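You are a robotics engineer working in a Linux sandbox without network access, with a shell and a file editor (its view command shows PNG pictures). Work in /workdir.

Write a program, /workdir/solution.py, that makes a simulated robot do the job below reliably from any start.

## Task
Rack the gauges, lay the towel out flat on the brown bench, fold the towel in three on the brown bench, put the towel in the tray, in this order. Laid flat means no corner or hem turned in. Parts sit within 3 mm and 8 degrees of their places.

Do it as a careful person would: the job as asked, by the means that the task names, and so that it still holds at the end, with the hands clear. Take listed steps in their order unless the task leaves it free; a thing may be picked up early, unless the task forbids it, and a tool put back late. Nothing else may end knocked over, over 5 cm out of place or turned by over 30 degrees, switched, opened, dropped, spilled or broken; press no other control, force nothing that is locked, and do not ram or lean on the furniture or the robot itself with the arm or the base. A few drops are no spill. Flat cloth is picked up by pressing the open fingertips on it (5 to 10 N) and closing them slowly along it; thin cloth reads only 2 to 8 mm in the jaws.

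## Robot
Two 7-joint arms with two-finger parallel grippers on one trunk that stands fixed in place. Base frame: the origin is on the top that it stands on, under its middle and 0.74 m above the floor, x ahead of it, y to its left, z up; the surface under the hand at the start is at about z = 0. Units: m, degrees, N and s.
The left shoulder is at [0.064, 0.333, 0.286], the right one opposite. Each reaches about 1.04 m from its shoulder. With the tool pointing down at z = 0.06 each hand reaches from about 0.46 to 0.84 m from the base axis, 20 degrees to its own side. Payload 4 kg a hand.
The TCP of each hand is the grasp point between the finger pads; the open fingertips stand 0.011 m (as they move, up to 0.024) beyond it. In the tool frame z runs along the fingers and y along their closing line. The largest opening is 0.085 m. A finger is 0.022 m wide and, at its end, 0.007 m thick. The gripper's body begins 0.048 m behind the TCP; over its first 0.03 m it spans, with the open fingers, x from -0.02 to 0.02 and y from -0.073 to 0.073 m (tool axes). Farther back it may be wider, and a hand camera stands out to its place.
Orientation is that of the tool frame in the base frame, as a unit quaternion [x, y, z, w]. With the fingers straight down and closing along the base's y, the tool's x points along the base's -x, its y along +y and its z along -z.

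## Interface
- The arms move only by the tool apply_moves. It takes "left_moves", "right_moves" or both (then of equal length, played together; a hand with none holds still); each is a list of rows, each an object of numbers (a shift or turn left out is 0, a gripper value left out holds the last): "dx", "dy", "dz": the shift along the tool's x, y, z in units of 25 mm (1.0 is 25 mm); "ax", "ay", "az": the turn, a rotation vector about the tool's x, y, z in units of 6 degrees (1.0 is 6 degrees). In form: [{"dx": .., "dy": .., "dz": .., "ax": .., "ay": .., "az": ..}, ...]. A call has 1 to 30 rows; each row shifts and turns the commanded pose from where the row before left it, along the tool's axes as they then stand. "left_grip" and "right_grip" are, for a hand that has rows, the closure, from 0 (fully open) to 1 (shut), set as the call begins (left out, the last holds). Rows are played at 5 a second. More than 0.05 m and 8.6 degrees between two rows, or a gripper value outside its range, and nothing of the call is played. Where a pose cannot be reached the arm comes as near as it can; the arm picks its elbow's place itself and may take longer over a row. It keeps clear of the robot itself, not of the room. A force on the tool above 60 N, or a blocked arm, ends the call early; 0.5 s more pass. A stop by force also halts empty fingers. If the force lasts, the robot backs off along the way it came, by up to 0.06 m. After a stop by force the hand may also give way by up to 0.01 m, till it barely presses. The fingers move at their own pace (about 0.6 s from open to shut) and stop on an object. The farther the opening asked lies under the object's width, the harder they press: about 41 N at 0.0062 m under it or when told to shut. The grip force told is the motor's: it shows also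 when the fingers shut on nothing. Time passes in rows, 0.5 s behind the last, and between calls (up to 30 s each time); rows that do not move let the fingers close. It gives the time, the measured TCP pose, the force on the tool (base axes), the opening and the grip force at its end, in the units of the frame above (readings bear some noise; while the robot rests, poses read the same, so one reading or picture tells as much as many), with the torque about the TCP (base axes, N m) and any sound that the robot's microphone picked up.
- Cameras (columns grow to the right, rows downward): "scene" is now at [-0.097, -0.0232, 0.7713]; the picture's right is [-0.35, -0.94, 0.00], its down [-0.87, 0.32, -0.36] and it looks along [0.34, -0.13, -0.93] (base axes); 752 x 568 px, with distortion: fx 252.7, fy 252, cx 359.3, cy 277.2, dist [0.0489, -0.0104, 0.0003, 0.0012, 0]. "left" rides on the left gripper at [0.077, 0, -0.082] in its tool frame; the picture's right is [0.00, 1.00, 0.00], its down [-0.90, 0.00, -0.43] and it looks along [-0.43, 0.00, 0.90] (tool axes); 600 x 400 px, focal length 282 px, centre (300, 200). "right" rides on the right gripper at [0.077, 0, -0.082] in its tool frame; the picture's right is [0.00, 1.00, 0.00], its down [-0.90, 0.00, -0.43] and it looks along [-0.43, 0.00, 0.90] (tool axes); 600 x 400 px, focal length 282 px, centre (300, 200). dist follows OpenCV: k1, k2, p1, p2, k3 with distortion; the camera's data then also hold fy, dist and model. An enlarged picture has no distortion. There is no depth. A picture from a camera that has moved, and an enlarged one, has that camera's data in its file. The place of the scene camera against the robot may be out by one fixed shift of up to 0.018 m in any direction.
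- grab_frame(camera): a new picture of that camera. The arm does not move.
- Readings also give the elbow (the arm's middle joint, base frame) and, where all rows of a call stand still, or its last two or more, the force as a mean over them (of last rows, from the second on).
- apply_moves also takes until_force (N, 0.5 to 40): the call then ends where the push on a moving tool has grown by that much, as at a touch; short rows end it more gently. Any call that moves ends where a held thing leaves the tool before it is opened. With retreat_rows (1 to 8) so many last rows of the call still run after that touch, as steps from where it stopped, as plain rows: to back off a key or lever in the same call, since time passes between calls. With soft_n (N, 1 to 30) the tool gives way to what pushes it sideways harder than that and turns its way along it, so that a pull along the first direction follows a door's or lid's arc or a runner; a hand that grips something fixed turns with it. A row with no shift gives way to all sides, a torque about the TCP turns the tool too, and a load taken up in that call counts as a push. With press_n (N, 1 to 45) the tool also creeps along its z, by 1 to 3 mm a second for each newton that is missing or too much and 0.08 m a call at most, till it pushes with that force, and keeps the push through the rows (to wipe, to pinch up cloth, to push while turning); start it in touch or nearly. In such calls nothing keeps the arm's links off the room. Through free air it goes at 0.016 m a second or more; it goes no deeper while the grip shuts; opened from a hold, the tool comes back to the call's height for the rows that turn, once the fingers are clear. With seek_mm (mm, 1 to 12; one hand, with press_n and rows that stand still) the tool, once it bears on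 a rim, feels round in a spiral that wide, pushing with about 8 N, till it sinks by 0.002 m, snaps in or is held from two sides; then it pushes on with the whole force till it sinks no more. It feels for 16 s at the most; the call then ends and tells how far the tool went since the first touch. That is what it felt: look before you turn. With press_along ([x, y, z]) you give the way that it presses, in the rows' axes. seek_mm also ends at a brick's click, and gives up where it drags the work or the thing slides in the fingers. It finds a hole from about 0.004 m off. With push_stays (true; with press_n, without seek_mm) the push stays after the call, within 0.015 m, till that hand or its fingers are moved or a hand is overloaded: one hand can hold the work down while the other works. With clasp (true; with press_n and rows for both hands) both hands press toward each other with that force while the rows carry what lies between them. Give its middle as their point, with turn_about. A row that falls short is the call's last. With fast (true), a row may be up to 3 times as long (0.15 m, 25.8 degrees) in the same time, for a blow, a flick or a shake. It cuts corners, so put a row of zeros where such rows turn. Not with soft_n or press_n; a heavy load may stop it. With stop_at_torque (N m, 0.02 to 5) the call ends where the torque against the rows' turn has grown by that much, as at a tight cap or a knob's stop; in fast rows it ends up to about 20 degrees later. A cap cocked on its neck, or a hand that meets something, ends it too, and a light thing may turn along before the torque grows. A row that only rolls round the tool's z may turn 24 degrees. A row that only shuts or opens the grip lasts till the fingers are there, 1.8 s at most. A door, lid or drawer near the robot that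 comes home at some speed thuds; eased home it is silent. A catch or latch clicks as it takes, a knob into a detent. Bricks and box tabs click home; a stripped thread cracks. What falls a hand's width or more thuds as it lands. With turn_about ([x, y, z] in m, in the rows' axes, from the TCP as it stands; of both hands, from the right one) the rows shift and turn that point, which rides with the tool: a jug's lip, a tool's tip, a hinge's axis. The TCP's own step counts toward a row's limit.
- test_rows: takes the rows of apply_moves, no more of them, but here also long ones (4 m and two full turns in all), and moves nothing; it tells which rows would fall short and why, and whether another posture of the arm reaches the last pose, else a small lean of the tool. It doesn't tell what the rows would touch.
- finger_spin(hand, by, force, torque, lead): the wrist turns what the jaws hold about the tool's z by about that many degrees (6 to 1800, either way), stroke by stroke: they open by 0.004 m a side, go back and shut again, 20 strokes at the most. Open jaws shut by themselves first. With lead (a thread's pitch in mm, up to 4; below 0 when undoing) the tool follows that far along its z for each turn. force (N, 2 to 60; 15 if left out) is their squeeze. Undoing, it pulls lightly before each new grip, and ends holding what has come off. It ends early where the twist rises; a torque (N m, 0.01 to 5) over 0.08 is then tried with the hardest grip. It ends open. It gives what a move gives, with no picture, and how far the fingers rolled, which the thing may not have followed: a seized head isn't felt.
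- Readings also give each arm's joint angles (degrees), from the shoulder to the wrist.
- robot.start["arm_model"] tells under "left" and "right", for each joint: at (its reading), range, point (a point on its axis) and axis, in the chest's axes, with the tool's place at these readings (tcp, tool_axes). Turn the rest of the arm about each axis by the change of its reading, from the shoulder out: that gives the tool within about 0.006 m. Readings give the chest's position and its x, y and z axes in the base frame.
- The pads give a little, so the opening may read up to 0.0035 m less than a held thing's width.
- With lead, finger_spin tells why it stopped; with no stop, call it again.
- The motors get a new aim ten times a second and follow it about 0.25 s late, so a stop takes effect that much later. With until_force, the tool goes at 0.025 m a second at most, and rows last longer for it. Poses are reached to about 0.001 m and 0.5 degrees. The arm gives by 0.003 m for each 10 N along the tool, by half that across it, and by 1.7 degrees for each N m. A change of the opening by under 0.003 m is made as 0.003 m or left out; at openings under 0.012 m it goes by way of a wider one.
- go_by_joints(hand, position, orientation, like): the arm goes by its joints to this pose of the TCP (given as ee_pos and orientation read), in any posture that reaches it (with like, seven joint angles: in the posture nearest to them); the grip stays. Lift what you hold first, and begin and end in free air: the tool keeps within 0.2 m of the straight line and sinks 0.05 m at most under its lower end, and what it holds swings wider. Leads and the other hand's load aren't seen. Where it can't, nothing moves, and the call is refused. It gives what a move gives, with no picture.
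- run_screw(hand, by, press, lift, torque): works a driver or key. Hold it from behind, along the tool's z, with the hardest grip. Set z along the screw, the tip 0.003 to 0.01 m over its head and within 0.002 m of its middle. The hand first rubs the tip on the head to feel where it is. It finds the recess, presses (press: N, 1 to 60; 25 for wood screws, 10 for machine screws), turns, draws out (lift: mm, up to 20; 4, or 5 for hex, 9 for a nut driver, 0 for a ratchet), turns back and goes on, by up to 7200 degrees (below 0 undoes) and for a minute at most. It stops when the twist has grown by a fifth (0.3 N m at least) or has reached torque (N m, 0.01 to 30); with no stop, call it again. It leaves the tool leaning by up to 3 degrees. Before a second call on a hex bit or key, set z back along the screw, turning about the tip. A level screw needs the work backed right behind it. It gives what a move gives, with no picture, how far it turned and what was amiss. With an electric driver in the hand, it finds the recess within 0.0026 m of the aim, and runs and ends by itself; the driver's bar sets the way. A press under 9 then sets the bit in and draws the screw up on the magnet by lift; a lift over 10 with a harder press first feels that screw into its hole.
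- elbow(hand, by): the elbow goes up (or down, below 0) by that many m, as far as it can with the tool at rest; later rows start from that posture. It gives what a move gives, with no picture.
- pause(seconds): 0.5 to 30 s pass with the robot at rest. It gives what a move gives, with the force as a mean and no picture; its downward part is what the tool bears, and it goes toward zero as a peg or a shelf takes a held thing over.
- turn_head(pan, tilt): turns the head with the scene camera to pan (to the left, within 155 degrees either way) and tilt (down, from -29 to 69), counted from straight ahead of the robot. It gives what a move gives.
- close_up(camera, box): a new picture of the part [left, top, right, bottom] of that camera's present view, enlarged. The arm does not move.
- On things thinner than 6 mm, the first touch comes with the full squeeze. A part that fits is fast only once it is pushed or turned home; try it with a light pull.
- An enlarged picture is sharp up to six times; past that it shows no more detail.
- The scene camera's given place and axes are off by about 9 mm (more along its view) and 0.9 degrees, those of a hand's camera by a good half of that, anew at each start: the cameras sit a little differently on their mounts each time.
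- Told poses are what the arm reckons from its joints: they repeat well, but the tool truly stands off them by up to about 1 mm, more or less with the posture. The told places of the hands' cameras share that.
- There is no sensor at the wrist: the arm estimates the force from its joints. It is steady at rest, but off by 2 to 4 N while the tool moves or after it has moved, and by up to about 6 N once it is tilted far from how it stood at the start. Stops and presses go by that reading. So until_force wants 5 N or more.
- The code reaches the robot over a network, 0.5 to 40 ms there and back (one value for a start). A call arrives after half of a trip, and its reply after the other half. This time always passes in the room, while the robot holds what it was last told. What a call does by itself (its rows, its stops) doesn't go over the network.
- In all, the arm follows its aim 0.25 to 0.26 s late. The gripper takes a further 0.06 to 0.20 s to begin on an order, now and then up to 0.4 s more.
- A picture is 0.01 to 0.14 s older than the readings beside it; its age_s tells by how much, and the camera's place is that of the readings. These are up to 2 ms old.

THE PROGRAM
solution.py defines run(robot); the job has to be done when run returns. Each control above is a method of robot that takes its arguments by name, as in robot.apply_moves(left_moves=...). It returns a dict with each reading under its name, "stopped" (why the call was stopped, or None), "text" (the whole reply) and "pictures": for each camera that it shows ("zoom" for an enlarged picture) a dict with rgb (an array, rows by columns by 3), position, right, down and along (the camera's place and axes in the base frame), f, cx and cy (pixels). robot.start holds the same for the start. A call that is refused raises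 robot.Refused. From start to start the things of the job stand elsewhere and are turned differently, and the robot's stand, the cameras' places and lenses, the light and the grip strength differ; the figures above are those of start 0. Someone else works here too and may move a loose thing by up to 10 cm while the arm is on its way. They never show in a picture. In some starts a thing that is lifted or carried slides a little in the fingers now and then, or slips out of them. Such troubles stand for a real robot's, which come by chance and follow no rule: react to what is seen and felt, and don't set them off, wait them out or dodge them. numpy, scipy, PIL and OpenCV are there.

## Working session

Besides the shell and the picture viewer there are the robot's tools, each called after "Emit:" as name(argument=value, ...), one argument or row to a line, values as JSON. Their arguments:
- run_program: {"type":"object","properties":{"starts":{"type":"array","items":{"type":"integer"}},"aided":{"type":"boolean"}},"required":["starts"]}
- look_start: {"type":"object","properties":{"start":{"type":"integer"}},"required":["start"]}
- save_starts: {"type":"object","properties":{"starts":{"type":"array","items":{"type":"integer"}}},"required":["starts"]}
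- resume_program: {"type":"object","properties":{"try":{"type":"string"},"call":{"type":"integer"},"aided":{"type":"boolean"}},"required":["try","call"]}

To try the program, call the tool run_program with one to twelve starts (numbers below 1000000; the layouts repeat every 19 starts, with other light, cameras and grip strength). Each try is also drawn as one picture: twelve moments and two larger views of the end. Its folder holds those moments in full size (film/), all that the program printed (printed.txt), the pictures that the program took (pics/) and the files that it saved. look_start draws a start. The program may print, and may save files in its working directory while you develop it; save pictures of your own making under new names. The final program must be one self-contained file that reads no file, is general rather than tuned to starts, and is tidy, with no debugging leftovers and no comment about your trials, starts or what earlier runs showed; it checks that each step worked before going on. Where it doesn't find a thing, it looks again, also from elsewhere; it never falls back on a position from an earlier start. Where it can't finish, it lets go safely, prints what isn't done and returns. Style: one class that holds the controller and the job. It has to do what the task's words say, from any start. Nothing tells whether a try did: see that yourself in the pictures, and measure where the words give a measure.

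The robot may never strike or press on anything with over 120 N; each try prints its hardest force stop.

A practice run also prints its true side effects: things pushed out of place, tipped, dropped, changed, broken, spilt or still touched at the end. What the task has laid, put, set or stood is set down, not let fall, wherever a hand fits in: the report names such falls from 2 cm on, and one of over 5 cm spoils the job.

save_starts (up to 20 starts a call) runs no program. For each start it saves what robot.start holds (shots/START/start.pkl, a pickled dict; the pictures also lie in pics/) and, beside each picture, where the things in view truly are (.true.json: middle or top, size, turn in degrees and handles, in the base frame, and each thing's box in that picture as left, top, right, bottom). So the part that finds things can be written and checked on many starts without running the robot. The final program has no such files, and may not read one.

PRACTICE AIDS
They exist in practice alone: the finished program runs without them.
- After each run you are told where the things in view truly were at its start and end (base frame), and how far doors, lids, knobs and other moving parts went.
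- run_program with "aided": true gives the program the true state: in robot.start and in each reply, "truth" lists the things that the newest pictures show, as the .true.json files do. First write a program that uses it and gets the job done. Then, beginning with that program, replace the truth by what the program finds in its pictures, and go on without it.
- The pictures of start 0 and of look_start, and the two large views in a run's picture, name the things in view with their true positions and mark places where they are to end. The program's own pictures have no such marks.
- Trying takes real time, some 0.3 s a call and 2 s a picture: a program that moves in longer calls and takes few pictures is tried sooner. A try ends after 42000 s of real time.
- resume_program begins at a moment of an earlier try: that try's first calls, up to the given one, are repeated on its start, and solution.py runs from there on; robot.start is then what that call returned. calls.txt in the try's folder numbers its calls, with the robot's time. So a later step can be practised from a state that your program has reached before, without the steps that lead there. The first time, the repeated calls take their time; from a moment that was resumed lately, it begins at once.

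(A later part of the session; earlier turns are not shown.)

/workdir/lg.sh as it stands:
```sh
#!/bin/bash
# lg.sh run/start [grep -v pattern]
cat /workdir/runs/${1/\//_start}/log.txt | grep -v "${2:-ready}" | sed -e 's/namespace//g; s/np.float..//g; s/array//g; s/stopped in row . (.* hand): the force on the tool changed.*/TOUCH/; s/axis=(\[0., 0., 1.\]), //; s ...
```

Emit:
run_program(
  starts=[38,39,40,41,42,43,44,46,48,49,50,54],
  aided=true,
)

```text
start 38: the program ran to its end; ended at 474 s after 290 calls; force stops 0; side effects: none; picture: runs/010_start38/film.png
truly, at the start (base frame, m): red plug gauge middle [0.379, -0.543, 0.03], turned -62.0 degrees; green plug gauge middle [0.334, -0.491, 0.03], turned -141.0 degrees; blue plug gauge middle [0.299, -0.358, 0.03], turned 44.0 degrees; white plug gauge middle [0.323, -0.287, 0.03], turned -49.0 degrees; orange plug gauge middle [0.435, -0.533, 0.03], turned 52.0 degrees; black plug gauge middle [0.397, -0.422, 0.03], turned -169.0 degrees; towel middle [0.264, -0.088, 0.023], its own corners [[0.289, -0.18, 0.003], [0.206, -0.097, 0.003], [0.208, -0.097, 0.058], [0.407, 0.0, 0.049]], 27% lying open; brown bench top [0.145, -0.17, 0.0], turned 90.0 degrees; tray top [0.262, 0.112, 0.004], turned 82.0 degrees; blue tray middle [0.262, 0.112, 0.018], turned 82.0 degrees
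truly, at the end (base frame, m): red plug gauge middle [0.235, -0.652, 0.036], turned -107.0 degrees; green plug gauge middle [0.235, -0.61, 0.036], turned 166.0 degrees; orange plug gauge middle [0.234, -0.474, 0.036], turned 81.0 degrees; black plug gauge middle [0.235, -0.423, 0.036], turned -149.0 degrees; towel middle [0.326, -0.046, 0.007], its own corners [[0.505, -0.147, 0.003], [0.282, -0.299, 0.003], [0.422, 0.053, 0.007], [0.276, 0.206, 0.003]], 64% lying open; brown bench top [0.145, -0.17, 0.0], turned 90.0 degrees; tray top [0.322, 0.371, 0.004], turned 82.0 degrees; blue tray middle [0.322, 0.371, 0.018], turned 82.0 degrees

start 39: the program ran to its end; ended at 483 s after 268 calls; force stops 0; side effects: none; picture: runs/010_start39/film.png
truly, at the start (base frame, m): red plug gauge middle [0.412, -0.247, 0.03], turned -120.0 degrees; green plug gauge middle [0.349, -0.336, 0.03], turned 67.0 degrees; blue plug gauge middle [0.317, -0.104, 0.03], turned -162.0 degrees; white plug gauge middle [0.472, -0.171, 0.03], turned -97.0 degrees; orange plug gauge middle [0.434, -0.394, 0.03], turned -122.0 degrees; black plug gauge middle [0.46, -0.01, 0.03], turned -155.0 degrees; towel middle [0.335, 0.159, 0.019], its own corners [[0.37, 0.056, 0.003], [0.289, 0.147, 0.003], [0.303, 0.153, 0.061], [0.491, 0.269, 0.005]], 33% lying open; brown bench top [0.145, 0.13, 0.0], turned 90.0 degrees
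truly, at the end (base frame, m): red plug gauge middle [0.235, -0.353, 0.036], turned -120.0 degrees; green plug gauge middle [0.235, -0.311, 0.036], turned 75.0 degrees; blue plug gauge middle [0.235, -0.267, 0.036], turned 146.0 degrees; white plug gauge middle [0.235, -0.222, 0.036], turned -142.0 degrees; orange plug gauge middle [0.235, -0.175, 0.036], turned -121.0 degrees; black plug gauge middle [0.235, -0.124, 0.036], turned -173.0 degrees; towel middle [0.304, 0.153, 0.014], its own corners [[0.257, 0.016, 0.003], [0.36, 0.272, 0.003], [0.302, 0.285, 0.037], [0.272, 0.039, 0.024]], 27% lying open; brown bench top [0.145, 0.13, 0.0], turned 90.0 degrees

start 40: the program ran to its end; ended at 426 s after 252 calls; force stops 0; side effects: none; picture: runs/010_start40/film.png
truly, at the start (base frame, m): red plug gauge middle [0.306, -0.296, 0.03], turned 114.0 degrees; green plug gauge middle [0.39, -0.269, 0.03], turned 24.0 degrees; blue plug gauge middle [0.31, -0.244, 0.03], turned 163.0 degrees; white plug gauge middle [0.259, -0.009, 0.03], turned 86.0 degrees; orange plug gauge middle [0.361, -0.389, 0.03], turned 6.0 degrees; black plug gauge middle [0.394, -0.109, 0.03], turned 164.0 degrees; towel middle [0.219, 0.104, 0.019], its own corners [[0.246, 0.004, 0.003], [0.176, 0.091, 0.003], [0.189, 0.087, 0.054], [0.367, 0.226, 0.003]], 32% lying open; brown bench top [0.145, 0.13, 0.0], turned 90.0 degrees
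truly, at the end (base frame, m): red plug gauge middle [0.235, -0.352, 0.036], turned 114.0 degrees; green plug gauge middle [0.235, -0.309, 0.036], turned 62.0 degrees; blue plug gauge middle [0.235, -0.266, 0.036], turned 155.0 degrees; white plug gauge middle [0.235, -0.221, 0.036], turned 94.0 degrees; orange plug gauge middle [0.235, -0.174, 0.036], turned 28.0 degrees; black plug gauge middle [0.235, -0.124, 0.036], turned 157.0 degrees; towel middle [0.3, 0.141, 0.005], its own corners [[0.242, -0.006, 0.013], [0.428, -0.075, 0.005], [0.418, 0.363, 0.003], [0.223, 0.346, 0.011]], 83% lying open; brown bench top [0.145, 0.13, 0.0], turned 90.0 degrees

start 41: the program ran to its end; ended at 923 s after 466 calls; force stops 0; side effects: none; picture: runs/010_start41/film.png
truly, at the start (base frame, m): red plug gauge middle [0.315, -0.075, 0.03], turned -103.0 degrees; green plug gauge middle [0.367, 0.001, 0.03], turned 33.0 degrees; blue plug gauge middle [0.247, 0.044, 0.03], turned 140.0 degrees; white plug gauge middle [0.307, 0.065, 0.03], turned -152.0 degrees; orange plug gauge middle [0.388, -0.117, 0.03], turned 157.0 degrees; black plug gauge middle [0.4, -0.369, 0.03], turned -117.0 degrees; towel middle [0.286, 0.169, 0.02], its own corners [[0.308, 0.087, 0.009], [0.26, 0.127, 0.003], [0.209, 0.314, 0.003], [0.434, 0.261, 0.004]], 36% lying open; brown bench top [0.145, 0.18, 0.0], turned 90.0 degrees; blue tray middle [0.168, 0.566, 0.018], turned 80.0 degrees
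truly, at the end (base frame, m): red plug gauge middle [0.235, -0.303, 0.036], turned -103.0 degrees; green plug gauge middle [0.235, -0.26, 0.036], turned -27.0 degrees; blue plug gauge middle [0.235, -0.216, 0.036], turned 95.0 degrees; white plug gauge middle [0.235, -0.171, 0.036], turned 124.0 degrees; orange plug gauge middle [0.235, -0.124, 0.036], turned 135.0 degrees; black plug gauge middle [0.234, -0.073, 0.036], turned -117.0 degrees; towel middle [0.399, -0.012, 0.012], its own corners [[0.407, -0.055, 0.003], [0.453, -0.163, 0.003], [0.294, 0.115, 0.003], [0.432, 0.225, 0.011]], 49% lying open; brown bench top [0.145, 0.18, 0.0], turned 90.0 degrees

start 42: the program ran to its end; ended at 429 s after 234 calls; force stops 0; side effects: none; picture: runs/010_start42/film.png
truly, at the start (base frame, m): red plug gauge middle [0.165, -0.365, 0.03], turned -111.0 degrees; green plug gauge middle [0.375, -0.267, 0.03], turned -114.0 degrees; blue plug gauge middle [0.363, -0.104, 0.03], turned 67.0 degrees; white plug gauge middle [0.33, -0.297, 0.03], turned 87.0 degrees; orange plug gauge middle [0.431, -0.286, 0.03], turned -158.0 degrees; black plug gauge middle [0.372, -0.013, 0.03], turned -163.0 degrees; towel middle [0.243, 0.138, 0.023], its own corners [[0.219, 0.039, 0.008], [0.18, 0.145, 0.004], [0.177, 0.156, 0.033], [0.419, 0.21, 0.003]], 29% lying open; brown bench top [0.145, 0.13, 0.0], turned 90.0 degrees; tray top [0.27, 0.564, 0.004], turned 103.0 degrees
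truly, at the end (base frame, m): red plug gauge middle [0.235, -0.354, 0.036], turned -81.0 degrees; green plug gauge middle [0.234, -0.309, 0.036], turned -144.0 degrees; blue plug gauge middle [0.235, -0.267, 0.036], turned 82.0 degrees; white plug gauge middle [0.235, -0.221, 0.036], turned 65.0 degrees; orange plug gauge middle [0.235, -0.174, 0.036], turned -166.0 degrees; black plug gauge middle [0.235, -0.123, 0.036], turned 174.0 degrees; towel middle [0.361, 0.156, 0.003], its own corners [[0.492, 0.367, 0.003], [0.221, 0.373, 0.003], [0.238, -0.011, 0.003], [0.498, -0.06, 0.005]], 99% lying open; brown bench top [0.145, 0.13, 0.0], turned 90.0 degrees; tray top [0.27, 0.564, 0.004], turned 103.0 degrees

start 43: the program ran to its end; ended at 409 s after 236 calls; force stops 0; side effects: none; picture: runs/010_start43/film.png
truly, at the start (base frame, m): red plug gauge middle [0.339, -0.075, 0.03], turned -78.0 degrees; green plug gauge middle [0.286, -0.317, 0.03], turned -69.0 degrees; blue plug gauge middle [0.288, -0.036, 0.03], turned 52.0 degrees; white plug gauge middle [0.346, -0.027, 0.03], turned -160.0 degrees; orange plug gauge middle [0.433, -0.265, 0.03], turned -81.0 degrees; black plug gauge middle [0.374, -0.198, 0.03], turned -27.0 degrees; towel middle [0.282, 0.107, 0.022], its own corners [[0.322, 0.021, 0.003], [0.255, 0.09, 0.003], [0.264, 0.104, 0.065], [0.405, 0.258, 0.005]], 31% lying open; brown bench top [0.145, 0.13, 0.0], turned 90.0 degrees
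truly, at the end (base frame, m): red plug gauge middle [0.235, -0.353, 0.036], turned -138.0 degrees; green plug gauge middle [0.234, -0.31, 0.036], turned -69.0 degrees; blue plug gauge middle [0.235, -0.266, 0.036], turned 22.0 degrees; white plug gauge middle [0.235, -0.222, 0.036], turned -175.0 degrees; orange plug gauge middle [0.235, -0.175, 0.036], turned -81.0 degrees; black plug gauge middle [0.235, -0.124, 0.036], turned -5.0 degrees; towel middle [0.41, -0.02, 0.011], its own corners [[0.429, -0.088, 0.003], [0.363, -0.187, 0.004], [0.351, 0.101, 0.003], [0.393, 0.219, 0.004]], 48% lying open; brown bench top [0.145, 0.13, 0.0], turned 90.0 degrees

start 44: the program ran to its end; ended at 479 s after 290 calls; force stops 0; side effects: none; picture: runs/010_start44/film.png
truly, at the start (base frame, m): red plug gauge middle [0.412, -0.355, 0.03], turned -138.0 degrees; green plug gauge middle [0.47, -0.438, 0.03], turned 152.0 degrees; blue plug gauge middle [0.374, -0.414, 0.03], turned -121.0 degrees; white plug gauge middle [0.314, -0.38, 0.03], turned 136.0 degrees; orange plug gauge middle [0.395, -0.69, 0.03], turned -115.0 degrees; black plug gauge middle [0.349, -0.508, 0.03], turned 91.0 degrees; towel middle [0.275, -0.1, 0.021], its own corners [[0.28, -0.195, 0.003], [0.222, -0.099, 0.003], [0.221, -0.089, 0.058], [0.447, -0.033, 0.003]], 29% lying open; brown bench top [0.145, -0.17, 0.0], turned 90.0 degrees; tray top [0.284, 0.092, 0.004], turned 87.0 degrees; blue tray middle [0.284, 0.092, 0.018], turned 87.0 degrees
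truly, at the end (base frame, m): red plug gauge middle [0.236, -0.653, 0.036], turned 156.0 degrees; green plug gauge middle [0.234, -0.61, 0.036], turned -34.0 degrees; blue plug gauge middle [0.235, -0.566, 0.036], turned 179.0 degrees; white plug gauge middle [0.235, -0.521, 0.036], turned 147.0 degrees; orange plug gauge middle [0.235, -0.474, 0.036], turned -163.0 degrees; black plug gauge middle [0.234, -0.423, 0.036], turned 32.0 degrees; towel middle [0.374, -0.063, 0.01], its own corners [[0.488, -0.222, 0.006], [0.298, -0.176, 0.005], [0.428, -0.081, 0.01], [0.409, 0.173, 0.023]], 46% lying open; brown bench top [0.145, -0.17, 0.0], turned 90.0 degrees; tray top [0.313, 0.341, 0.004], turned 87.0 degrees

start 46: the program ran to its end; ended at 477 s after 256 calls; force stops 0; side effects: none; picture: runs/010_start46/film.png
truly, at the start (base frame, m): red plug gauge middle [0.403, -0.178, 0.03], turned 3.0 degrees; green plug gauge middle [0.356, -0.292, 0.03], turned 8.0 degrees; blue plug gauge middle [0.39, -0.472, 0.03], turned -125.0 degrees; white plug gauge middle [0.402, -0.051, 0.03], turned 84.0 degrees; orange plug gauge middle [0.283, -0.468, 0.03], turned -164.0 degrees; black plug gauge middle [0.309, -0.059, 0.03], turned -178.0 degrees; towel middle [0.225, 0.085, 0.018], its own corners [[0.244, -0.017, 0.003], [0.181, 0.073, 0.003], [0.19, 0.072, 0.052], [0.369, 0.205, 0.005]], 33% lying open; brown bench top [0.145, 0.13, 0.0], turned 90.0 degrees; tray top [0.297, 0.519, 0.004], turned 104.0 degrees
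truly, at the end (base frame, m): red plug gauge middle [0.235, -0.353, 0.036], turned -41.0 degrees; green plug gauge middle [0.236, -0.311, 0.036], turned -15.0 degrees; blue plug gauge middle [0.235, -0.267, 0.036], turned -124.0 degrees; white plug gauge middle [0.235, -0.222, 0.036], turned 38.0 degrees; orange plug gauge middle [0.235, -0.175, 0.036], turned -112.0 degrees; black plug gauge middle [0.234, -0.123, 0.036], turned 160.0 degrees; towel middle [0.426, 0.031, 0.006], its own corners [[0.306, -0.055, 0.003], [0.447, -0.218, 0.003], [0.271, 0.168, 0.003], [0.525, 0.263, 0.006]], 65% lying open; brown bench top [0.145, 0.13, 0.0], turned 90.0 degrees; tray top [0.297, 0.519, 0.004], turned 104.0 degrees

start 48: the program ran to its end; ended at 458 s after 280 calls; force stops 0; side effects: none; picture: runs/010_start48/film.png
truly, at the start (base frame, m): red plug gauge middle [0.184, -0.146, 0.03], turned -12.0 degrees; green plug gauge middle [0.285, -0.311, 0.03], turned 142.0 degrees; blue plug gauge middle [0.327, -0.215, 0.03], turned 98.0 degrees; white plug gauge middle [0.192, -0.402, 0.03], turned -92.0 degrees; orange plug gauge middle [0.182, -0.291, 0.03], turned 2.0 degrees; black plug gauge middle [0.266, -0.191, 0.03], turned 58.0 degrees; towel middle [0.307, 0.045, 0.02], its own corners [[0.261, -0.048, 0.003], [0.269, 0.055, 0.003], [0.264, 0.055, 0.056], [0.499, 0.032, 0.005]], 31% lying open; brown bench top [0.265, 0.131, 0.0], turned 45.0 degrees; tray top [0.56, 0.242, 0.004], turned 48.0 degrees; blue tray middle [0.56, 0.242, 0.018], turned 48.0 degrees
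truly, at the end (base frame, m): red plug gauge middle [-0.013, -0.274, 0.036], turned 116.0 degrees; green plug gauge middle [0.018, -0.244, 0.036], turned 150.0 degrees; blue plug gauge middle [0.049, -0.213, 0.036], turned 60.0 degrees; white plug gauge middle [0.081, -0.181, 0.036], turned -145.0 degrees; orange plug gauge middle [0.114, -0.148, 0.036], turned -20.0 degrees; black plug gauge middle [0.15, -0.112, 0.036], turned 51.0 degrees; towel middle [0.32, 0.085, 0.005], its own corners [[0.451, -0.132, 0.003], [0.44, 0.1, 0.003], [0.206, 0.305, 0.005], [0.08, 0.069, 0.003]], 87% lying open; brown bench top [0.265, 0.131, 0.0], turned 45.0 degrees; tray top [0.56, 0.242, 0.004], turned 48.0 degrees; blue tray middle [0.56, 0.242, 0.018], turned 48.0 degrees

start 49: the program ran to its end; ended at 393 s after 227 calls; force stops 0; side effects: none; picture: runs/010_start49/film.png
truly, at the start (base frame, m): red plug gauge middle [0.35, -0.354, 0.03], turned 178.0 degrees; green plug gauge middle [0.325, -0.487, 0.03], turned -65.0 degrees; blue plug gauge middle [0.423, 0.07, 0.03], turned 118.0 degrees; white plug gauge middle [0.406, -0.121, 0.03], turned -45.0 degrees; orange plug gauge middle [0.338, -0.07, 0.03], turned 29.0 degrees; black plug gauge middle [0.34, -0.233, 0.03], turned -149.0 degrees; towel middle [0.289, 0.17, 0.021], its own corners [[0.349, 0.084, 0.003], [0.253, 0.148, 0.003], [0.259, 0.143, 0.067], [0.407, 0.325, 0.003]], 31% lying open; brown bench top [0.145, 0.13, 0.0], turned 90.0 degrees
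truly, at the end (base frame, m): red plug gauge middle [0.235, -0.353, 0.036], turned 179.0 degrees; green plug gauge middle [0.235, -0.31, 0.036], turned -35.0 degrees; blue plug gauge middle [0.235, -0.266, 0.036], turned 59.0 degrees; white plug gauge middle [0.235, -0.222, 0.036], turned -75.0 degrees; orange plug gauge middle [0.235, -0.174, 0.036], turned -1.0 degrees; black plug gauge middle [0.235, -0.123, 0.036], turned -141.0 degrees; towel middle [0.466, -0.006, -0.006], its own corners [[0.509, 0.148, -0.134], [0.458, 0.066, 0.003], [0.397, -0.241, 0.003], [0.309, 0.005, 0.005]], 48% lying open; brown bench top [0.145, 0.13, 0.0], turned 90.0 degrees; blue tray middle [0.189, 0.54, 0.018], turned 88.0 degrees

start 50: the program ran to its end; ended at 1284 s after 572 calls; force stops 0; side effects: none; picture: runs/010_start50/film.png
truly, at the start (base frame, m): red plug gauge middle [0.351, -0.2, 0.03], turned 118.0 degrees; green plug gauge middle [0.361, 0.019, 0.03], turned 85.0 degrees; blue plug gauge middle [0.423, -0.241, 0.03], turned -61.0 degrees; white plug gauge middle [0.346, -0.063, 0.03], turned -7.0 degrees; orange plug gauge middle [0.381, -0.451, 0.03], turned 80.0 degrees; black plug gauge middle [0.37, -0.378, 0.03], turned 136.0 degrees; towel middle [0.275, 0.097, 0.023], its own corners [[0.32, 0.01, 0.003], [0.248, 0.082, 0.003], [0.237, 0.066, 0.073], [0.382, 0.249, 0.005]], 28% lying open; brown bench top [0.145, 0.13, 0.0], turned 90.0 degrees
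truly, at the end (base frame, m): red plug gauge middle [0.236, -0.353, 0.036], turned 73.0 degrees; green plug gauge middle [0.235, -0.31, 0.036], turned 85.0 degrees; blue plug gauge middle [0.423, -0.241, 0.03], turned -61.0 degrees; white plug gauge middle [0.234, -0.221, 0.036], turned -8.0 degrees; orange plug gauge middle [0.235, -0.174, 0.036], turned 95.0 degrees; black plug gauge middle [0.235, -0.124, 0.036], turned 129.0 degrees; towel middle [0.408, 0.079, 0.007], its own corners [[0.307, 0.199, 0.003], [0.434, 0.334, 0.009], [0.24, -0.048, 0.004], [0.483, -0.167, 0.003]], 65% lying open; brown bench top [0.145, 0.13, 0.0], turned 90.0 degrees; tray top [0.193, 0.546, 0.004], turned 92.0 degrees

start 54: the program ran to its end; ended at 449 s after 243 calls; force stops 1, the hardest at 140 N; side effects: none; picture: runs/010_start54/film.png
truly, at the start (base frame, m): red plug gauge middle [0.147, 0.111, 0.03], turned 6.0 degrees; green plug gauge middle [0.157, 0.07, 0.03], turned 26.0 degrees; blue plug gauge middle [0.111, 0.167, 0.03], turned -157.0 degrees; white plug gauge middle [0.135, -0.07, 0.03], turned 100.0 degrees; orange plug gauge middle [0.043, 0.185, 0.03], turned -7.0 degrees; black plug gauge middle [0.188, -0.158, 0.03], turned 57.0 degrees; towel middle [0.24, -0.32, 0.02], its own corners [[0.182, -0.248, 0.003], [0.269, -0.302, 0.003], [0.283, -0.29, 0.064], [0.163, -0.456, 0.005]], 29% lying open; brown bench top [0.305, -0.28, 0.0], turned -90.0 degrees; blue tray middle [0.162, -0.574, 0.018], turned -109.0 degrees
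truly, at the end (base frame, m): red plug gauge middle [0.215, 0.204, 0.036], turned -2.0 degrees; green plug gauge middle [0.214, 0.161, 0.036], turned 12.0 degrees; blue plug gauge middle [0.215, 0.117, 0.036], turned 165.0 degrees; white plug gauge middle [0.215, 0.071, 0.036], turned 146.0 degrees; orange plug gauge middle [0.215, 0.025, 0.036], turned -17.0 degrees; black plug gauge middle [0.215, -0.026, 0.036], turned 56.0 degrees; towel middle [0.406, 0.016, 0.012], its own corners [[0.442, 0.21, 0.003], [0.461, 0.236, 0.006], [0.515, -0.116, 0.003], [0.486, -0.137, 0.003]], 40% lying open; brown bench top [0.305, -0.28, 0.0], turned -90.0 degrees
```

```bash
cd /workdir; for s in 42 39; do echo == $s; W=230 ./lg.sh 010/$s "ready\|take\|seen\|gripped\|held\|hole\|down\|racked\|plan \|floor"; done
```

```text
== 42
[142s c87 v29] seek [-0.000 0.001 0.000] [1.2 1. 1.3] None
[191s c122 v38] gauges done
[199s c126 v38] !! refused go_by_joints it found no way there; nothing moved
[210s c131 v38] !! refused go_by_joints it found no way there; nothing moved
[210s c133 v40] towel [0.265 0.128] 177 [0.299 0.19 ] 0.304 [([0.421, 0.209], (0.79)), ([0.157, 0.217], (0.2)), ([0.113, 0.134], (0.11)), ([0.266, 0.036], (0.03)), ([0.169, 0.08], (0.02))] 2
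[210s c133 v40] TRUE 0.29 0.073 [[0.219, 0.039, 0.008], [0.18, 0.145, 0.004], [0.177, 0.156, 0.033], [0.419, 0.21, 0.003]]
[210s c133 v40] homes [(([0.314, 0.15 ]), 90, (0.4)), (([0.35, 0.15]), 90, (0.5))]
[221s c138 v42] towel [0.267 0.127] 177 [0.298 0.194 ] 0.306 [([0.423, 0.21], (0.54)), ([0.161, 0.218], (0.27)), ([0.114, 0.123], (0.12)), ([0.264, 0.032], (0.03))] 2
[221s c138 v42] TRUE 0.29 0.073 [[0.219, 0.039, 0.008], [0.18, 0.145, 0.004], [0.177, 0.156, 0.033], [0.419, 0.21, 0.003]]
[221s c138 v42] choice 2.0 0.28 [([0.401, 0.196]), ([0.180, 0.202])]
[221s c138 v42] laying 0.28 (['right', 'left'], ([0.35, 0.15]), -90) 3.1
[234s c143 v43] sight right [-0.002 -0.002]
[234s c144 v44] sight left [-0.002 0.001 ]
[238s c147 v44] touch [(([0.000, 0.000, 0.010]), ([-0.7, 0.7, 1. ])), (([ 0.000, -0.000, 0.000]), ([-0.9, 0.7, 2.4]))]
[245s c149 v44] pinched [(0.006, 2.9), (0.004, 14.5)]
[256s c152 v44] elbow off left 0.124 [-67.6, 24.3, -72.7, 61.7, 12.5, 99.4, 49.0]
[256s c152 v44] taut [([ 2. , 2.5, -2.8]), ([-2.3, -0.6, -0.9])] TOUCH
[257s c153 v44] elbow off left 0.123 [-68.8, 23.8, -73.1, 62.5, 11.9, 99.0, 49.4]
[257s c153 v44] laying 0.279 (['right', 'left'], ([0.35, 0.15]), -90) 3.8
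[257s c153 v44] span 0.231
[262s c154 v44] elbow off left 0.149 [18.5, 57.3, -42.0, 84.8, 44.3, 54.9, -24.7]
[262s c154 v44] laid [(0.004, ([ 0.8, 0.3, -0.2])), (0.004, ([-1.8, 0.8, 6. ]))] [([ 0.237, -0.018, 0.031 ]), ([ 0.465, -0.024, 0.029 ])]
[264s c155 v44] elbow off left 0.149 [18.5, 57.3, -42.0, 84.8, 44.1, 54.9, -24.7]
[266s c156 v44] elbow off left 0.148 [17.5, 53.9, -43.7, 83.9, 41.4, 58.6, -22.7]
[267s c157 v44] elbow off left 0.146 [16.1, 48.9, -47.7, 79.9, 37.8, 67.1, -19.8]
[275s c164 v46] towel [0.352 0.144] 90 [0.442 0.284 ] 1.019 [([0.491, -0.076], (0.73)), ([0.229, -0.069], (0.49)), ([0.214, 0.362], (0.34)), ([0.492, 0.359], (0.29))] 2
[275s c164 v46] TRUE 0.99 0.018 [[0.49, 0.359, 0.003], [0.214, 0.365, 0.003], [0.228, -0.064, 0.003], [0.483, -0.072, 0.007]]
[275s c164 v46] choice 1.1 0.28 [([ 0.474, -0.057]), ([ 0.244, -0.048])]
[275s c164 v46] laying 0.28 (['right', 'left'], ([0.35, 0.15]), -90) 3.0
[290s c170 v47] sight right [-0.003 0.004]
[290s c171 v48] sight left [-0.008 0.003]
[295s c174 v48] touch [(([-0.000, -0.000, 0.001]), ([-0.2, -0.5, 0.7])), (([ 0.000, -0.000, 0.001 ]), ([0.6, 0.3, 3.4]))]
[302s c176 v48] pinched [(0.002, 22.9), (0.000, 0.0)]
[319s c186 v50] towel [0.355 0.138] 90 [0.444 0.285] 1.04 [([0.217, -0.076], (0.63)), ([0.49, -0.081], (0.6)), ([0.216, 0.356], (0.36)), ([0.493, 0.355], (0.23))] 2
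[319s c186 v50] TRUE 1.0 0.009 [[0.491, 0.354, 0.003], [0.216, 0.36, 0.003], [0.216, -0.071, 0.003], [0.484, -0.077, 0.003]]
[319s c186 v50] choice 1.0 0.28 [([ 0.235, -0.058]), ([ 0.472, -0.062])]
[319s c186 v50] laying 0.28 (['right', 'left'], ([0.35, 0.15]), -90) 3.0
[336s c192 v51] sight right [-0.003 0.003]
[336s c193 v52] sight left [-0.004 0.003]
[341s c196 v52] touch [(([-0.000, 0.000, -0.000]), ([-1.7, 0.3, 0.8])), (([ 0.000, -0.001, 0.000]), ([-0.5, -0.1, 3.3]))]
[344s c198 v52] pinched [(0.003, 23.2), (0.005, 16.5)]
[355s c201 v52] elbow off left 0.134 [-69.7, 25.5, -77.0, 62.7, 12.9, 99.0, -40.1]
[355s c201 v52] taut [([ 3.7, 3.1, -2.4]), ([-2.6, -1.1, 0.2])] TOUCH
[356s c202 v52] elbow off left 0.134 [-71.1, 25.0, -77.6, 63.4, 12.3, 98.6, -39.7]
[356s c202 v52] laying 0.269 (['right', 'left'], ([0.35, 0.15]), -90) 2.9
[356s c202 v52] span 0.220
[361s c203 v52] elbow off left 0.15 [18.7, 57.1, -42.1, 85.5, 44.4, 54.3, -115.5]
[361s c203 v52] laid [(0.003, ([1.5, 1.7, 2.1])), (0.004, ([-2.2, 0.2, 1.5]))] [([ 0.239, -0.023, 0.029 ]), ([ 0.460, -0.024, 0.029 ])]
[363s c204 v52] elbow off left 0.15 [18.4, 57.0, -42.2, 85.6, 44.4, 54.2, -115.3]
[364s c205 v52] elbow off left 0.147 [17.7, 53.3, -43.8, 84.4, 41.2, 58.2, -113.1]
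[365s c206 v52] elbow off left 0.146 [16.3, 48.3, -48.0, 80.5, 37.5, 66.9, -110.3]
[382s c213 v54] towel [0.352 0.160] 92 [0.443 0.282] 1.014 [([0.493, -0.055], (0.56)), ([0.208, 0.374], (0.34)), ([0.485, 0.378], (0.27)), ([0.224, -0.025], (0.03))] 2
[382s c213 v54] TRUE 0.97 0.018 [[0.485, 0.378, 0.003], [0.209, 0.377, 0.003], [0.234, -0.002, 0.003], [0.488, -0.052, 0.005]]
[382s c213 v54] choice 1.9 0.42 [([ 0.476 , -0.036]), ([0.468, 0.359])]
[382s c213 v54] laying 0.42 (['left', 'right'], ([0.314, 0.15 ]), 180) 1.1
[400s c218 v55] sight left [0.001 0.002 ]
[400s c219 v56] sight right [-0.004 0.001]
[404s c222 v56] touch [(([0.000, 0.000, 0.001]), ([-0.2, 0.3, 3.2])), (([0.000, 0.000, 0.001 ]), ([-0.2, 1.5, 2. ]))]
[411s c224 v56] pinched [(0.0, 6.9), (0.004, 23.0)]
[429s c234 v58] towel [0.363 0.152] 91 [0.447 0.282 ] 1.023 [([0.504, -0.063], (0.63)), ([0.221, 0.37], (0.3)), ([0.495, 0.366], (0.27)), ([0.23, -0.034], (0.04))] 2
[429s c234 v58] TRUE 0.99 0.017 [[0.492, 0.367, 0.003], [0.221, 0.373, 0.003], [0.238, -0.011, 0.003], [0.498, -0.06, 0.005]]
[429s c234 v58] NOT FLAT
== 39
[175s c120 v36] gauges done
[185s c127 v38] towel [0.355 0.175] 173 [0.248 0.228] 0.333 [([0.494, 0.269], (0.62)), ([0.376, 0.058], (0.48)), ([0.242, 0.244], (0.08)), ([0.248, 0.074], (0.02))] 2
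[185s c127 v38] TRUE 0.33 0.061 [[0.37, 0.056, 0.003], [0.289, 0.147, 0.003], [0.303, 0.153, 0.061], [0.491, 0.269, 0.005]]
[185s c127 v38] homes [(([0.302, 0.15 ]), 90, (0.4)), (([0.35, 0.15]), 90, (0.5))]
[193s c131 v40] towel [0.355 0.175] 173 [0.249 0.227] 0.333 [([0.494, 0.269], (0.67)), ([0.377, 0.058], (0.49)), ([0.243, 0.244], (0.08))] 2
[193s c131 v40] TRUE 0.33 0.061 [[0.37, 0.056, 0.003], [0.289, 0.147, 0.003], [0.303, 0.153, 0.061], [0.491, 0.269, 0.005]]
[193s c131 v40] choice 1.8 0.28 [([0.472, 0.255]), ([0.368, 0.082])]
[193s c131 v40] laying 0.28 (['right', 'left'], ([0.35, 0.15]), 90) 4.7
[210s c136 v41] sight right [-0.001 -0.002]
[210s c137 v42] sight left [-0.002 -0.000]
[215s c140 v42] touch [(([0.000, 0.000, 0.011]), ([-1.7, -1.3, -0.2])), (([ 0.000, -0.000, -0.001]), ([0.6, 1.9, 4.9]))]
[222s c142 v42] pinched [(0.004, 29.8), (0.005, 7.4)]
[233s c145 v42] taut [([-4.3, -2.3, -0.9]), ([ 4.9, -0.2, 2. ])] stopped in row 20 (left hand): the force on the tool changed by as much as was asked
[234s c146 v42] laying 0.417 (['left', 'right'], ([0.302, 0.15 ]), -180) 2.7
[234s c146 v42] span 0.368
[245s c148 v42] laid [(0.003, ([ 3.6, -1.9, 7.1])), (0.004, ([0.9, 1.6, 7.2]))] [([ 0.198, -0.034, 0.029 ]), ([0.209, 0.334, 0.031])]
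[254s c154 v42] !! refused go_by_joints it found no way there; nothing moved
[264s c159 v42] !! refused go_by_joints it found no way there; nothing moved
[269s c166 v46] towel [0.304 0.156] 97 [0.433 0.289] 0.979 [([0.398, 0.386], (0.74)), ([0.136, 0.35], (0.58)), ([0.184, -0.066], (0.29)), ([0.453, -0.044], (0.27))] 4
[269s c166 v46] TRUE 0.96 0.016 [[0.184, -0.063, 0.012], [0.449, -0.046, 0.003], [0.398, 0.384, 0.009], [0.14, 0.349, 0.009]]
[269s c166 v46] choice 0.9 0.28 [([0.385, 0.363]), ([0.156 , 0.334])]
[269s c166 v46] laying 0.28 (['left', 'right'], ([0.266, 0.15 ]), 135) 6.6
[278s c169 v46] !! refused go_by_joints it found no way there; nothing moved
[286s c173 v46] !! refused go_by_joints it found no way there; nothing moved
[292s c177 v46] !! refused go_by_joints it found no way there; nothing moved
[300s c181 v46] !! refused go_by_joints it found no way there; nothing moved
[304s c186 v48] !! refused go_by_joints it found no way there; nothing moved
[315s c191 v48] !! refused go_by_joints it found no way there; nothing moved
[319s c196 v50] !! refused go_by_joints it found no way there; nothing moved
[328s c201 v50] !! refused go_by_joints it found no way there; nothing moved
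[328s c203 v52] towel [0.303 0.156 ] 96 [0.435 0.290] 0.984 [([0.398, 0.386], (0.83)), ([0.136, 0.35], (0.61)), ([0.181, -0.069], (0.3)), ([0.452, -0.048], (0.27))] 6
[328s c203 v52] TRUE 0.96 0.016 [[0.184, -0.063, 0.012], [0.449, -0.046, 0.003], [0.398, 0.384, 0.009], [0.14, 0.349, 0.009]]
[328s c203 v52] choice 0.7 0.28 [([0.385, 0.363]), ([0.155, 0.333])]
[328s c203 v52] laying 0.28 (['left', 'right'], ([0.266, 0.15 ]), 135) 6.1
[336s c206 v52] !! refused go_by_joints it found no way there; nothing moved
[355s c213 v53] sight left [-0.000 0.000]
[355s c214 v54] sight right [ 0.000 -0.000]
[356s c215 v54] elbow off right 0.085 [78.3, 87.5, 94.3, 20.1, -118.7, 110.8, -58.3]
[360s c217 v54] elbow off right 0.08 [78.2, 88.6, 93.0, 19.6, -117.6, 109.4, -57.9]
[360s c217 v54] touch [(([ 0.000, -0. , 0.000]), ([-1.4, 1.4, 3.8])), (([-0.000, -0.000, 0. ]), ([ 0.4, -2.2, 1.4]))]
[366s c218 v54] elbow off right 0.093 [79.4, 88.6, 92.7, 22.3, -117.0, 109.6, -56.5]
[367s c219 v54] elbow off right 0.094 [79.6, 88.1, 92.4, 22.6, -116.4, 110.2, -56.6]
[367s c219 v54] pinched [(0.0, 9.4), (0.005, 4.8)]
[368s c220 v54] elbow off right 0.094 [79.6, 88.0, 92.4, 22.6, -116.4, 110.2, -56.6]
[369s c221 v54] elbow off right 0.079 [78.3, 84.6, 91.0, 19.5, -114.9, 111.9, -59.5]
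[380s c226 v54] !! refused go_by_joints it found no way there; nothing moved
[395s c232 v54] !! refused go_by_joints it found no way there; nothing moved
[400s c239 v58] towel [0.300 0.164] 97 [0.436 0.289] 1.017 [([0.402, 0.395], (0.74)), ([0.132, 0.357], (0.49)), ([0.461, -0.032], (0.3)), ([0.181, -0.07], (0.27))] 4
[400s c239 v58] TRUE 0.98 0.015 [[0.185, -0.063, 0.012], [0.457, -0.034, 0.004], [0.402, 0.394, 0.007], [0.135, 0.358, 0.003]]
[400s c239 v58] choice 1.0 0.28 [([0.387, 0.374]), ([0.152, 0.342 ])]
[400s c239 v58] laying 0.28 (['right', 'left'], ([0.35, 0.15]), 90) 8.5
[423s c245 v59] sight right [0.000 0.001]
[423s c246 v60] sight left [-0.001 0.000]
[427s c249 v60] touch [(([-0.000, 0.000, -0.000]), ([0. , 0. , 2.8])), (([-0.000, -0.000, 0.000]), ([-0.9, 0.6, 6.2]))]
[435s c251 v60] pinched [(0.006, 5.4), (0.004, 29.7)]
[440s c252 v60] elbow off left 0.119 [83.3, 20.2, 81.3, 73.3, 0.0, 117.5, 9.7]
[440s c252 v60] !! None ['left hand out of reach, approached as far as the arm can: row 19 (row 19: joint 6 at its end (1 is at the shoulder); short by 0.005 m and 3.0 degrees)']
[440s c252 v60] laying 0.249 None 50
[440s c252 v60] span 0.201
[440s c252 v60] laid [(0.005, ([-0.1, 1. , -0.9])), (0.003, ([-1.2, 0. , 3. ]))] [([0.297, 0.042 , 0.458]), ([0.322, 0.241, 0.462])]
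[458s c253 v60] elbow off left 0.198 [67.2, 48.8, 56.4, 119.4, -29.2, 53.7, 17.0]
[458s c253 v60] elbow off right 0.097 [22.1, 42.1, -26.8, 114.6, -17.5, 22.8, 60.0]
[459s c254 v60] elbow off left 0.198 [67.2, 48.7, 56.4, 119.4, -29.1, 53.7, 17.0]
[459s c254 v60] elbow off right 0.097 [22.1, 42.1, -26.8, 114.7, -17.5, 22.8, 60.0]
[460s c255 v60] elbow off left 0.197 [70.4, 44.4, 61.4, 118.0, -24.7, 59.3, 15.3]
[460s c255 v60] elbow off right 0.088 [21.8, 36.6, -26.9, 113.3, -17.5, 29.2, 57.8]
[461s c256 v60] elbow off left 0.189 [73.4, 39.3, 65.4, 115.7, -19.4, 65.1, 12.5]
[461s c256 v60] elbow off right 0.078 [21.1, 30.6, -27.4, 110.8, -17.6, 37.0, 55.2]
[468s c260 v60] !! refused go_by_joints it found no way there; nothing moved
[482s c268 v62] towel [0.307 0.158] 71 [0.298 0.126] 0.275 [([0.407, 0.262], (0.26)), ([0.199, 0.038], (0.24)), ([0.31, 0.309], (0.22))] 2
[482s c268 v62] TRUE 0.27 0.044 [[0.257, 0.016, 0.003], [0.36, 0.272, 0.003], [0.302, 0.285, 0.037], [0.272, 0.039, 0.024]]
[482s c268 v62] NOT FLAT
```

View /workdir/runs/010_start42/film.png

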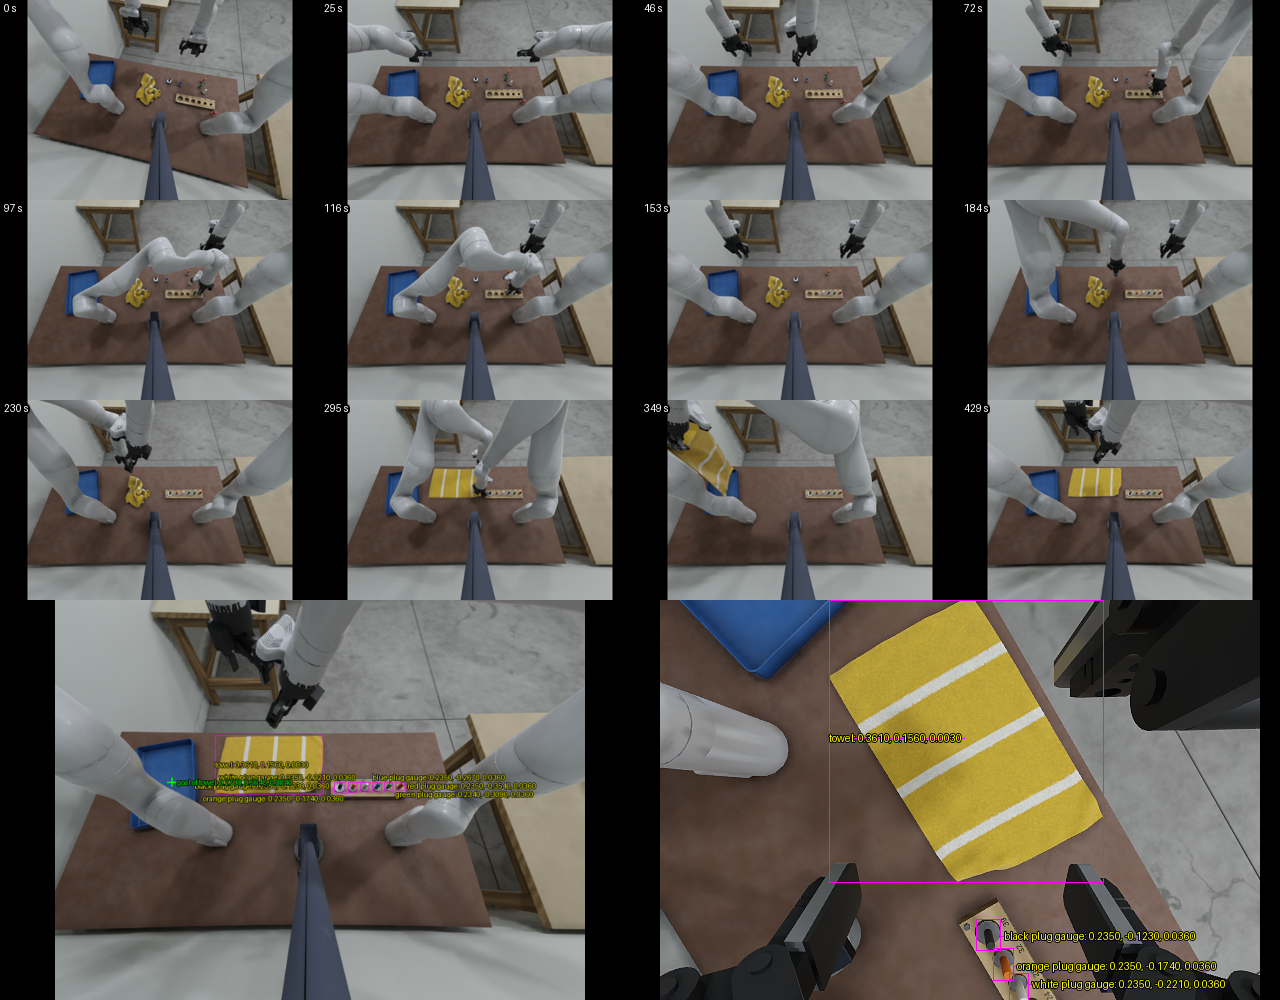

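```bash
cd /workdir && cat > tw.sh <<'EOF'
#!/bin/bash
# towel-phase digest
for s in "$@"; do echo "== $s"; W=400 ./lg.sh $s "ready\|take\|seen\|gripped\|held\|hole\|down\|racked?\|plan \|floor\|elbow\|refused\|sight\|touch\|] span\|seek" | python3 -c "
import sys,re
for l in sys.stdin:
    l=l.rstrip()
    l=re.sub(r'^\[(\d+)s c(\d+) v(\d+)\]',r'c\2 v\3',l)
    if ' TRUE ' in l: print('   T',*l.split()[3:5]); continue
    if ' towel [' in l:
        sc=re.findall(r'\], \(([\d.]+)\)\)',l); l=l.split('[([')[0]+' '+' '.join(sc); print(l,end=''); continue
    if ' laid ' in l: l=re.sub(r', \(\[[^]]*\]\)','',l.split('))] ')[0])
    if ' taut ' in l: l=l.split('stopped')[0]
    print(re.sub(r'[()\[\],\x27]','',l)[:${W:-150}])
"; done
EOF
chmod +x tw.sh; ./tw.sh 010/38 010/40 010/43 010/44
```

```text
== 010/38
c125 v40 gauges done
c133 v42 towel [ 0.276 -0.089] 9 [0.263 0.188] 0.291  0.25 0.16 0.06 0.05   T 0.27 0.069
c143 v44 slide left 0.06 0.25 0.2 0.301 0.216 0.039
c147 v45 tray  0.004 -0.001 0.346
c150 v45 rim 0.002  0.7 -0.3 0.1
c151 v45 slid 0.002  1.1 0.4 -1.4
c159 v47 homes  0.35  -0.018 90 0.2  0.302 -0.042 255 0.3
c167 v49 towel [ 0.288 -0.079] 175 [0.256 0.225] 0.326  0.43 0.03 0.03   T 0.29 0.062
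c167 v49 choice 4.4 0.0 0.404 0.006
c167 v49 laying 0.0 right  0.398 -0.042 90 2.4
c177 v50 pinched 0.005 30.1
c178 v50 laying 0.0 right  0.398 -0.042 90 2.2
c179 v50 laid 0.005  0.  -1.7 4.8
c199 v54 towel [ 0.422 -0.049] 93 [0.464 0.198] 0.521  0.84 0.29 0.23 0.02   T 0.5 0.03
c199 v54 choice 1.4 0.42 0.336 0.131  0.353  -0.259
c199 v54 laying 0.42 left right  0.35  -0.018 -180 1.1
c211 v56 pinched 0.003 43.8 0.004 43.5
c214 v56 taut  0.2 -3.6 -0.2  1.1 4.9 -0.5 
c215 v56 laying 0.5 left right  0.374 -0.03  -180 2.2
c216 v56 laid 0.003 0.002 -0.4 6.  1. 
c238 v60 towel [ 0.318 -0.058] 117 [0.430 0.270] 0.669  0.67 0.46 0.25 0.22   T 0.64 0.029
c238 v60 choice 3.2 0.504 0.316 0.158  0.297  -0.267
c238 v60 laying 0.505 left right  0.374 -0.03  -180 2.6
c249 v62 pinched 0.006 6.6 0.004 42.8
c252 v62 taut  0.3 -5.  -0.7 -1.1 5.7 -1.7 None
c253 v62 laying 0.56 left right  0.374 -0.03  -180 2.2
c254 v62 laid 0.005 0.004  0.8 3.5 -1.2
c266 v64 towel [ 0.369 -0.048] 92 [0.503 0.246] 0.626  0.49 0.35 0.31 0.21 0.11   T 0.6 0.024
c266 v64 choice 1.8 0.42 0.280 0.177  0.472 -0.139
c266 v64 laying 0.42 left right  0.35  -0.018 -180 1.0
c277 v66 pinched 0.004 37.9 0.0 35.6
c290 v68 towel [ 0.310 -0.033] 114 [0.466 0.277] 0.659  0.54 0.47 0.36 0.33 0.22   T 0.64 0.024
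c290 v68 NOT FLAT
== 010/40
c131 v40 gauges done
c142 v42 towel [0.239 0.120] 177 [0.248 0.235] 0.338  0.73 0.05 0.05 0.04   T 0.32 0.059
c142 v42 homes 0.314 0.162 90 0.4 0.278 0.15  90 1.1
c149 v44 towel [0.239 0.120] 177 [0.250 0.233] 0.336  0.62 0.06 0.06 0.05   T 0.32 0.059
c149 v44 choice 4.0 0.0 0.350 0.212
c149 v44 laying 0.0 right  0.398 -0.006 90 2.1
c157 v45 pinched 0.004 34.9
c158 v45 laying 0.0 right  0.398 -0.006 90 2.1
c159 v45 laid 0.004  1.1 -2.2 7.6
c173 v47 towel [ 0.423 -0.019] 82 [0.477 0.195] 0.486  0.72 0.2 0.04 0.02 0.02   T 0.46 0.035
c173 v47 choice 3.8 0.0 0.402 0.200
c173 v47 laying 0.0 right  0.398 -0.006 90 1.9
c181 v48 pinched 0.004 33.0
c182 v48 laying 0.0 right  0.398 -0.006 90 2.1
c183 v48 laid 0.004 -0.1 -2.  11. 
c197 v50 towel [ 0.411 -0.019] 79 [0.471 0.186] 0.461  0.83 0.22 0.03   T 0.44 0.035
c197 v50 choice 3.7 0.0 0.402 0.196
c197 v50 laying 0.0 right  0.398 -0.006 90 1.9
c205 v51 pinched 0.004 34.9
c206 v51 laying 0.0 right  0.398 -0.006 90 2.1
c207 v51 laid 0.004 -1.6 -1.3 4. 
c221 v53 towel [ 0.415 -0.013] 87 [0.470 0.190] 0.519  0.58 0.26 0.03   T 0.5 0.032
c221 v53 choice 2.3 0.42 0.394 0.200  0.484 -0.092
c221 v53 laying 0.42 left right 0.314 0.162 -180 1.3
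c231 v55 pinched 0.006 5.2 0.005 24.8
c234 v55 taut -0.3 -3.1 -0.4 0.5 0.5 0.9 TOUCH
c235 v55 laying 0.373 left right 0.314 0.162 -180 0.9
c236 v55 laid 0.006 0.005 2.  1.1 6.5
c252 v59 towel [0.309 0.142] 91 [0.441 0.252] 0.87  0.44 0.31 0.02   T 0.83 0.034
c252 v59 NOT FLAT
== 010/43
c121 v37 gauges done
c130 v39 towel [0.297 0.13 ] 94 [0.243 0.238] 0.332  0.49 0.07 0.06 0.02   T 0.31 0.072
c130 v39 homes 0.314 0.15  90 0.4 0.35 0.15 90 0.5
c138 v41 towel [0.294 0.137] 90 [0.237 0.230] 0.313  0.67 0.14 0.09 0.07 0.04 0.04   T 0.31 0.072
c138 v41 choice 3.9 0.0 0.390 0.238
c138 v41 laying 0.0 right  0.398 -0.006 90 2.2
c147 v42 pinched 0.0 0.1
c162 v44 towel [0.299 0.134] 9 [0.256 0.241] 0.346  0.69 0.06 0.05 0.03 0.03   T 0.33 0.072
c162 v44 choice 3.9 0.0 0.392 0.243
c162 v44 laying 0.0 right  0.398 -0.006 90 2.2
c172 v45 pinched 0.004 35.9
c173 v45 laying 0.0 right  0.398 -0.006 90 2.1
c174 v45 laid 0.004 -1.5 -0.2 5.3
c188 v47 towel [ 0.433 -0.019] 85 [0.467 0.198] 0.501  0.56 0.14   T 0.48 0.033
c188 v47 choice 4.1 0.0 0.398 0.195
c188 v47 laying 0.0 right  0.398 -0.006 90 1.8
c196 v48 pinched 0.006 4.0
c197 v48 laying 0.0 right  0.398 -0.006 90 2.1
c198 v48 laid 0.004  0.1 -2.3 7.9
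c212 v50 towel [ 0.433 -0.011] 92 [0.471 0.217] 0.562  0.73 0.07 0.05 0.04 0.02   T 0.54 0.037
c212 v50 choice 3.8 0.0 0.396 0.199
c212 v50 laying 0.0 right  0.398 -0.006 90 1.9
c220 v51 pinched 0.004 35.3
c221 v51 laying 0.0 right  0.398 -0.006 90 2.1
c222 v51 laid 0.004  0.8 -0.8 8.2
c236 v53 towel [ 0.433 -0.020] 82 [0.461 0.200] 0.49  0.54 0.24 0.08 0.02 0.02   T 0.48 0.031
c236 v53 NOT FLAT
== 010/44
c156 v47 gauges done
c164 v49 towel [ 0.304 -0.117 ] 8 [0.321 0.158] 0.271  0.2 0.12 0.02   T 0.29 0.066
c174 v51 slide left 0.03 0.25 0.0 0.312 0.197 0.039
c178 v52 tray 0.002 0.001 0.383
c181 v52 rim 0.002 0. 2.1 0.7
c182 v52 slid 0.002  0.9 -0.2 1.8
c190 v54 homes  0.35 -0.03 90 0.2  0.302 -0.03  255 0.2
c200 v56 towel [ 0.295 -0.107] 177 [0.311 0.184] 0.319  0.28 0.11 0.03   T 0.29 0.066
c200 v56 choice 4.8 0.0  0.435 -0.046
c200 v56 laying 0.0 right  0.398 -0.054 90 2.5
c209 v57 pinched 0.005 17.4
c210 v57 laying 0.0 right  0.398 -0.054 90 2.3
c211 v57 laid 0.005 -0.3 -3.1 9.5
c222 v59 towel [ 0.435 -0.060] 101 [0.451 0.210] 0.568  0.39 0.31 0.09   T 0.55 0.028
c222 v59 choice 4.1 0.504 0.401 0.139  0.389 -0.270
c222 v59 laying 0.505 left right  0.374 -0.054 -180 2.6
c232 v61 pinched 0.005 16.4 0.004 23.5
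c235 v61 taut -0.5 -3.2 0.1 -0.3 3.7 1.5 
c236 v61 laying 0.531 left right  0.374 -0.054 -180 2.3
c237 v61 laid 0.005 0.004 5.7 3.9 5.1
c250 v63 towel [ 0.291 -0.019] 112 [0.438 0.285] 0.729  0.7 0.26 0.23 0.16   T 0.7 0.026
c250 v63 choice 3.9 0.0 0.320 0.206
c250 v63 laying 0.0 right  0.398 -0.054 90 3.1
c259 v64 pinched 0.004 21.2
c260 v64 laying 0.0 right  0.398 -0.054 90 2.8
c262 v64 laid 0.004 -0.1 -3.8 11.7
c273 v66 towel [ 0.362 -0.055] 101 [0.425 0.173] 0.456  0.31   T 0.45 0.038
c273 v66 choice 4.7 0.0  0.459 -0.207
c273 v66 laying 0.0 right  0.398 -0.054 90 2.6
c280 v67 pinched 0.0 0.0
c290 v69 towel [ 0.364 -0.048] 101 [0.440 0.181] 0.42  0.35 0.14 0.14   T 0.46 0.036
c290 v69 NOT FLAT
```

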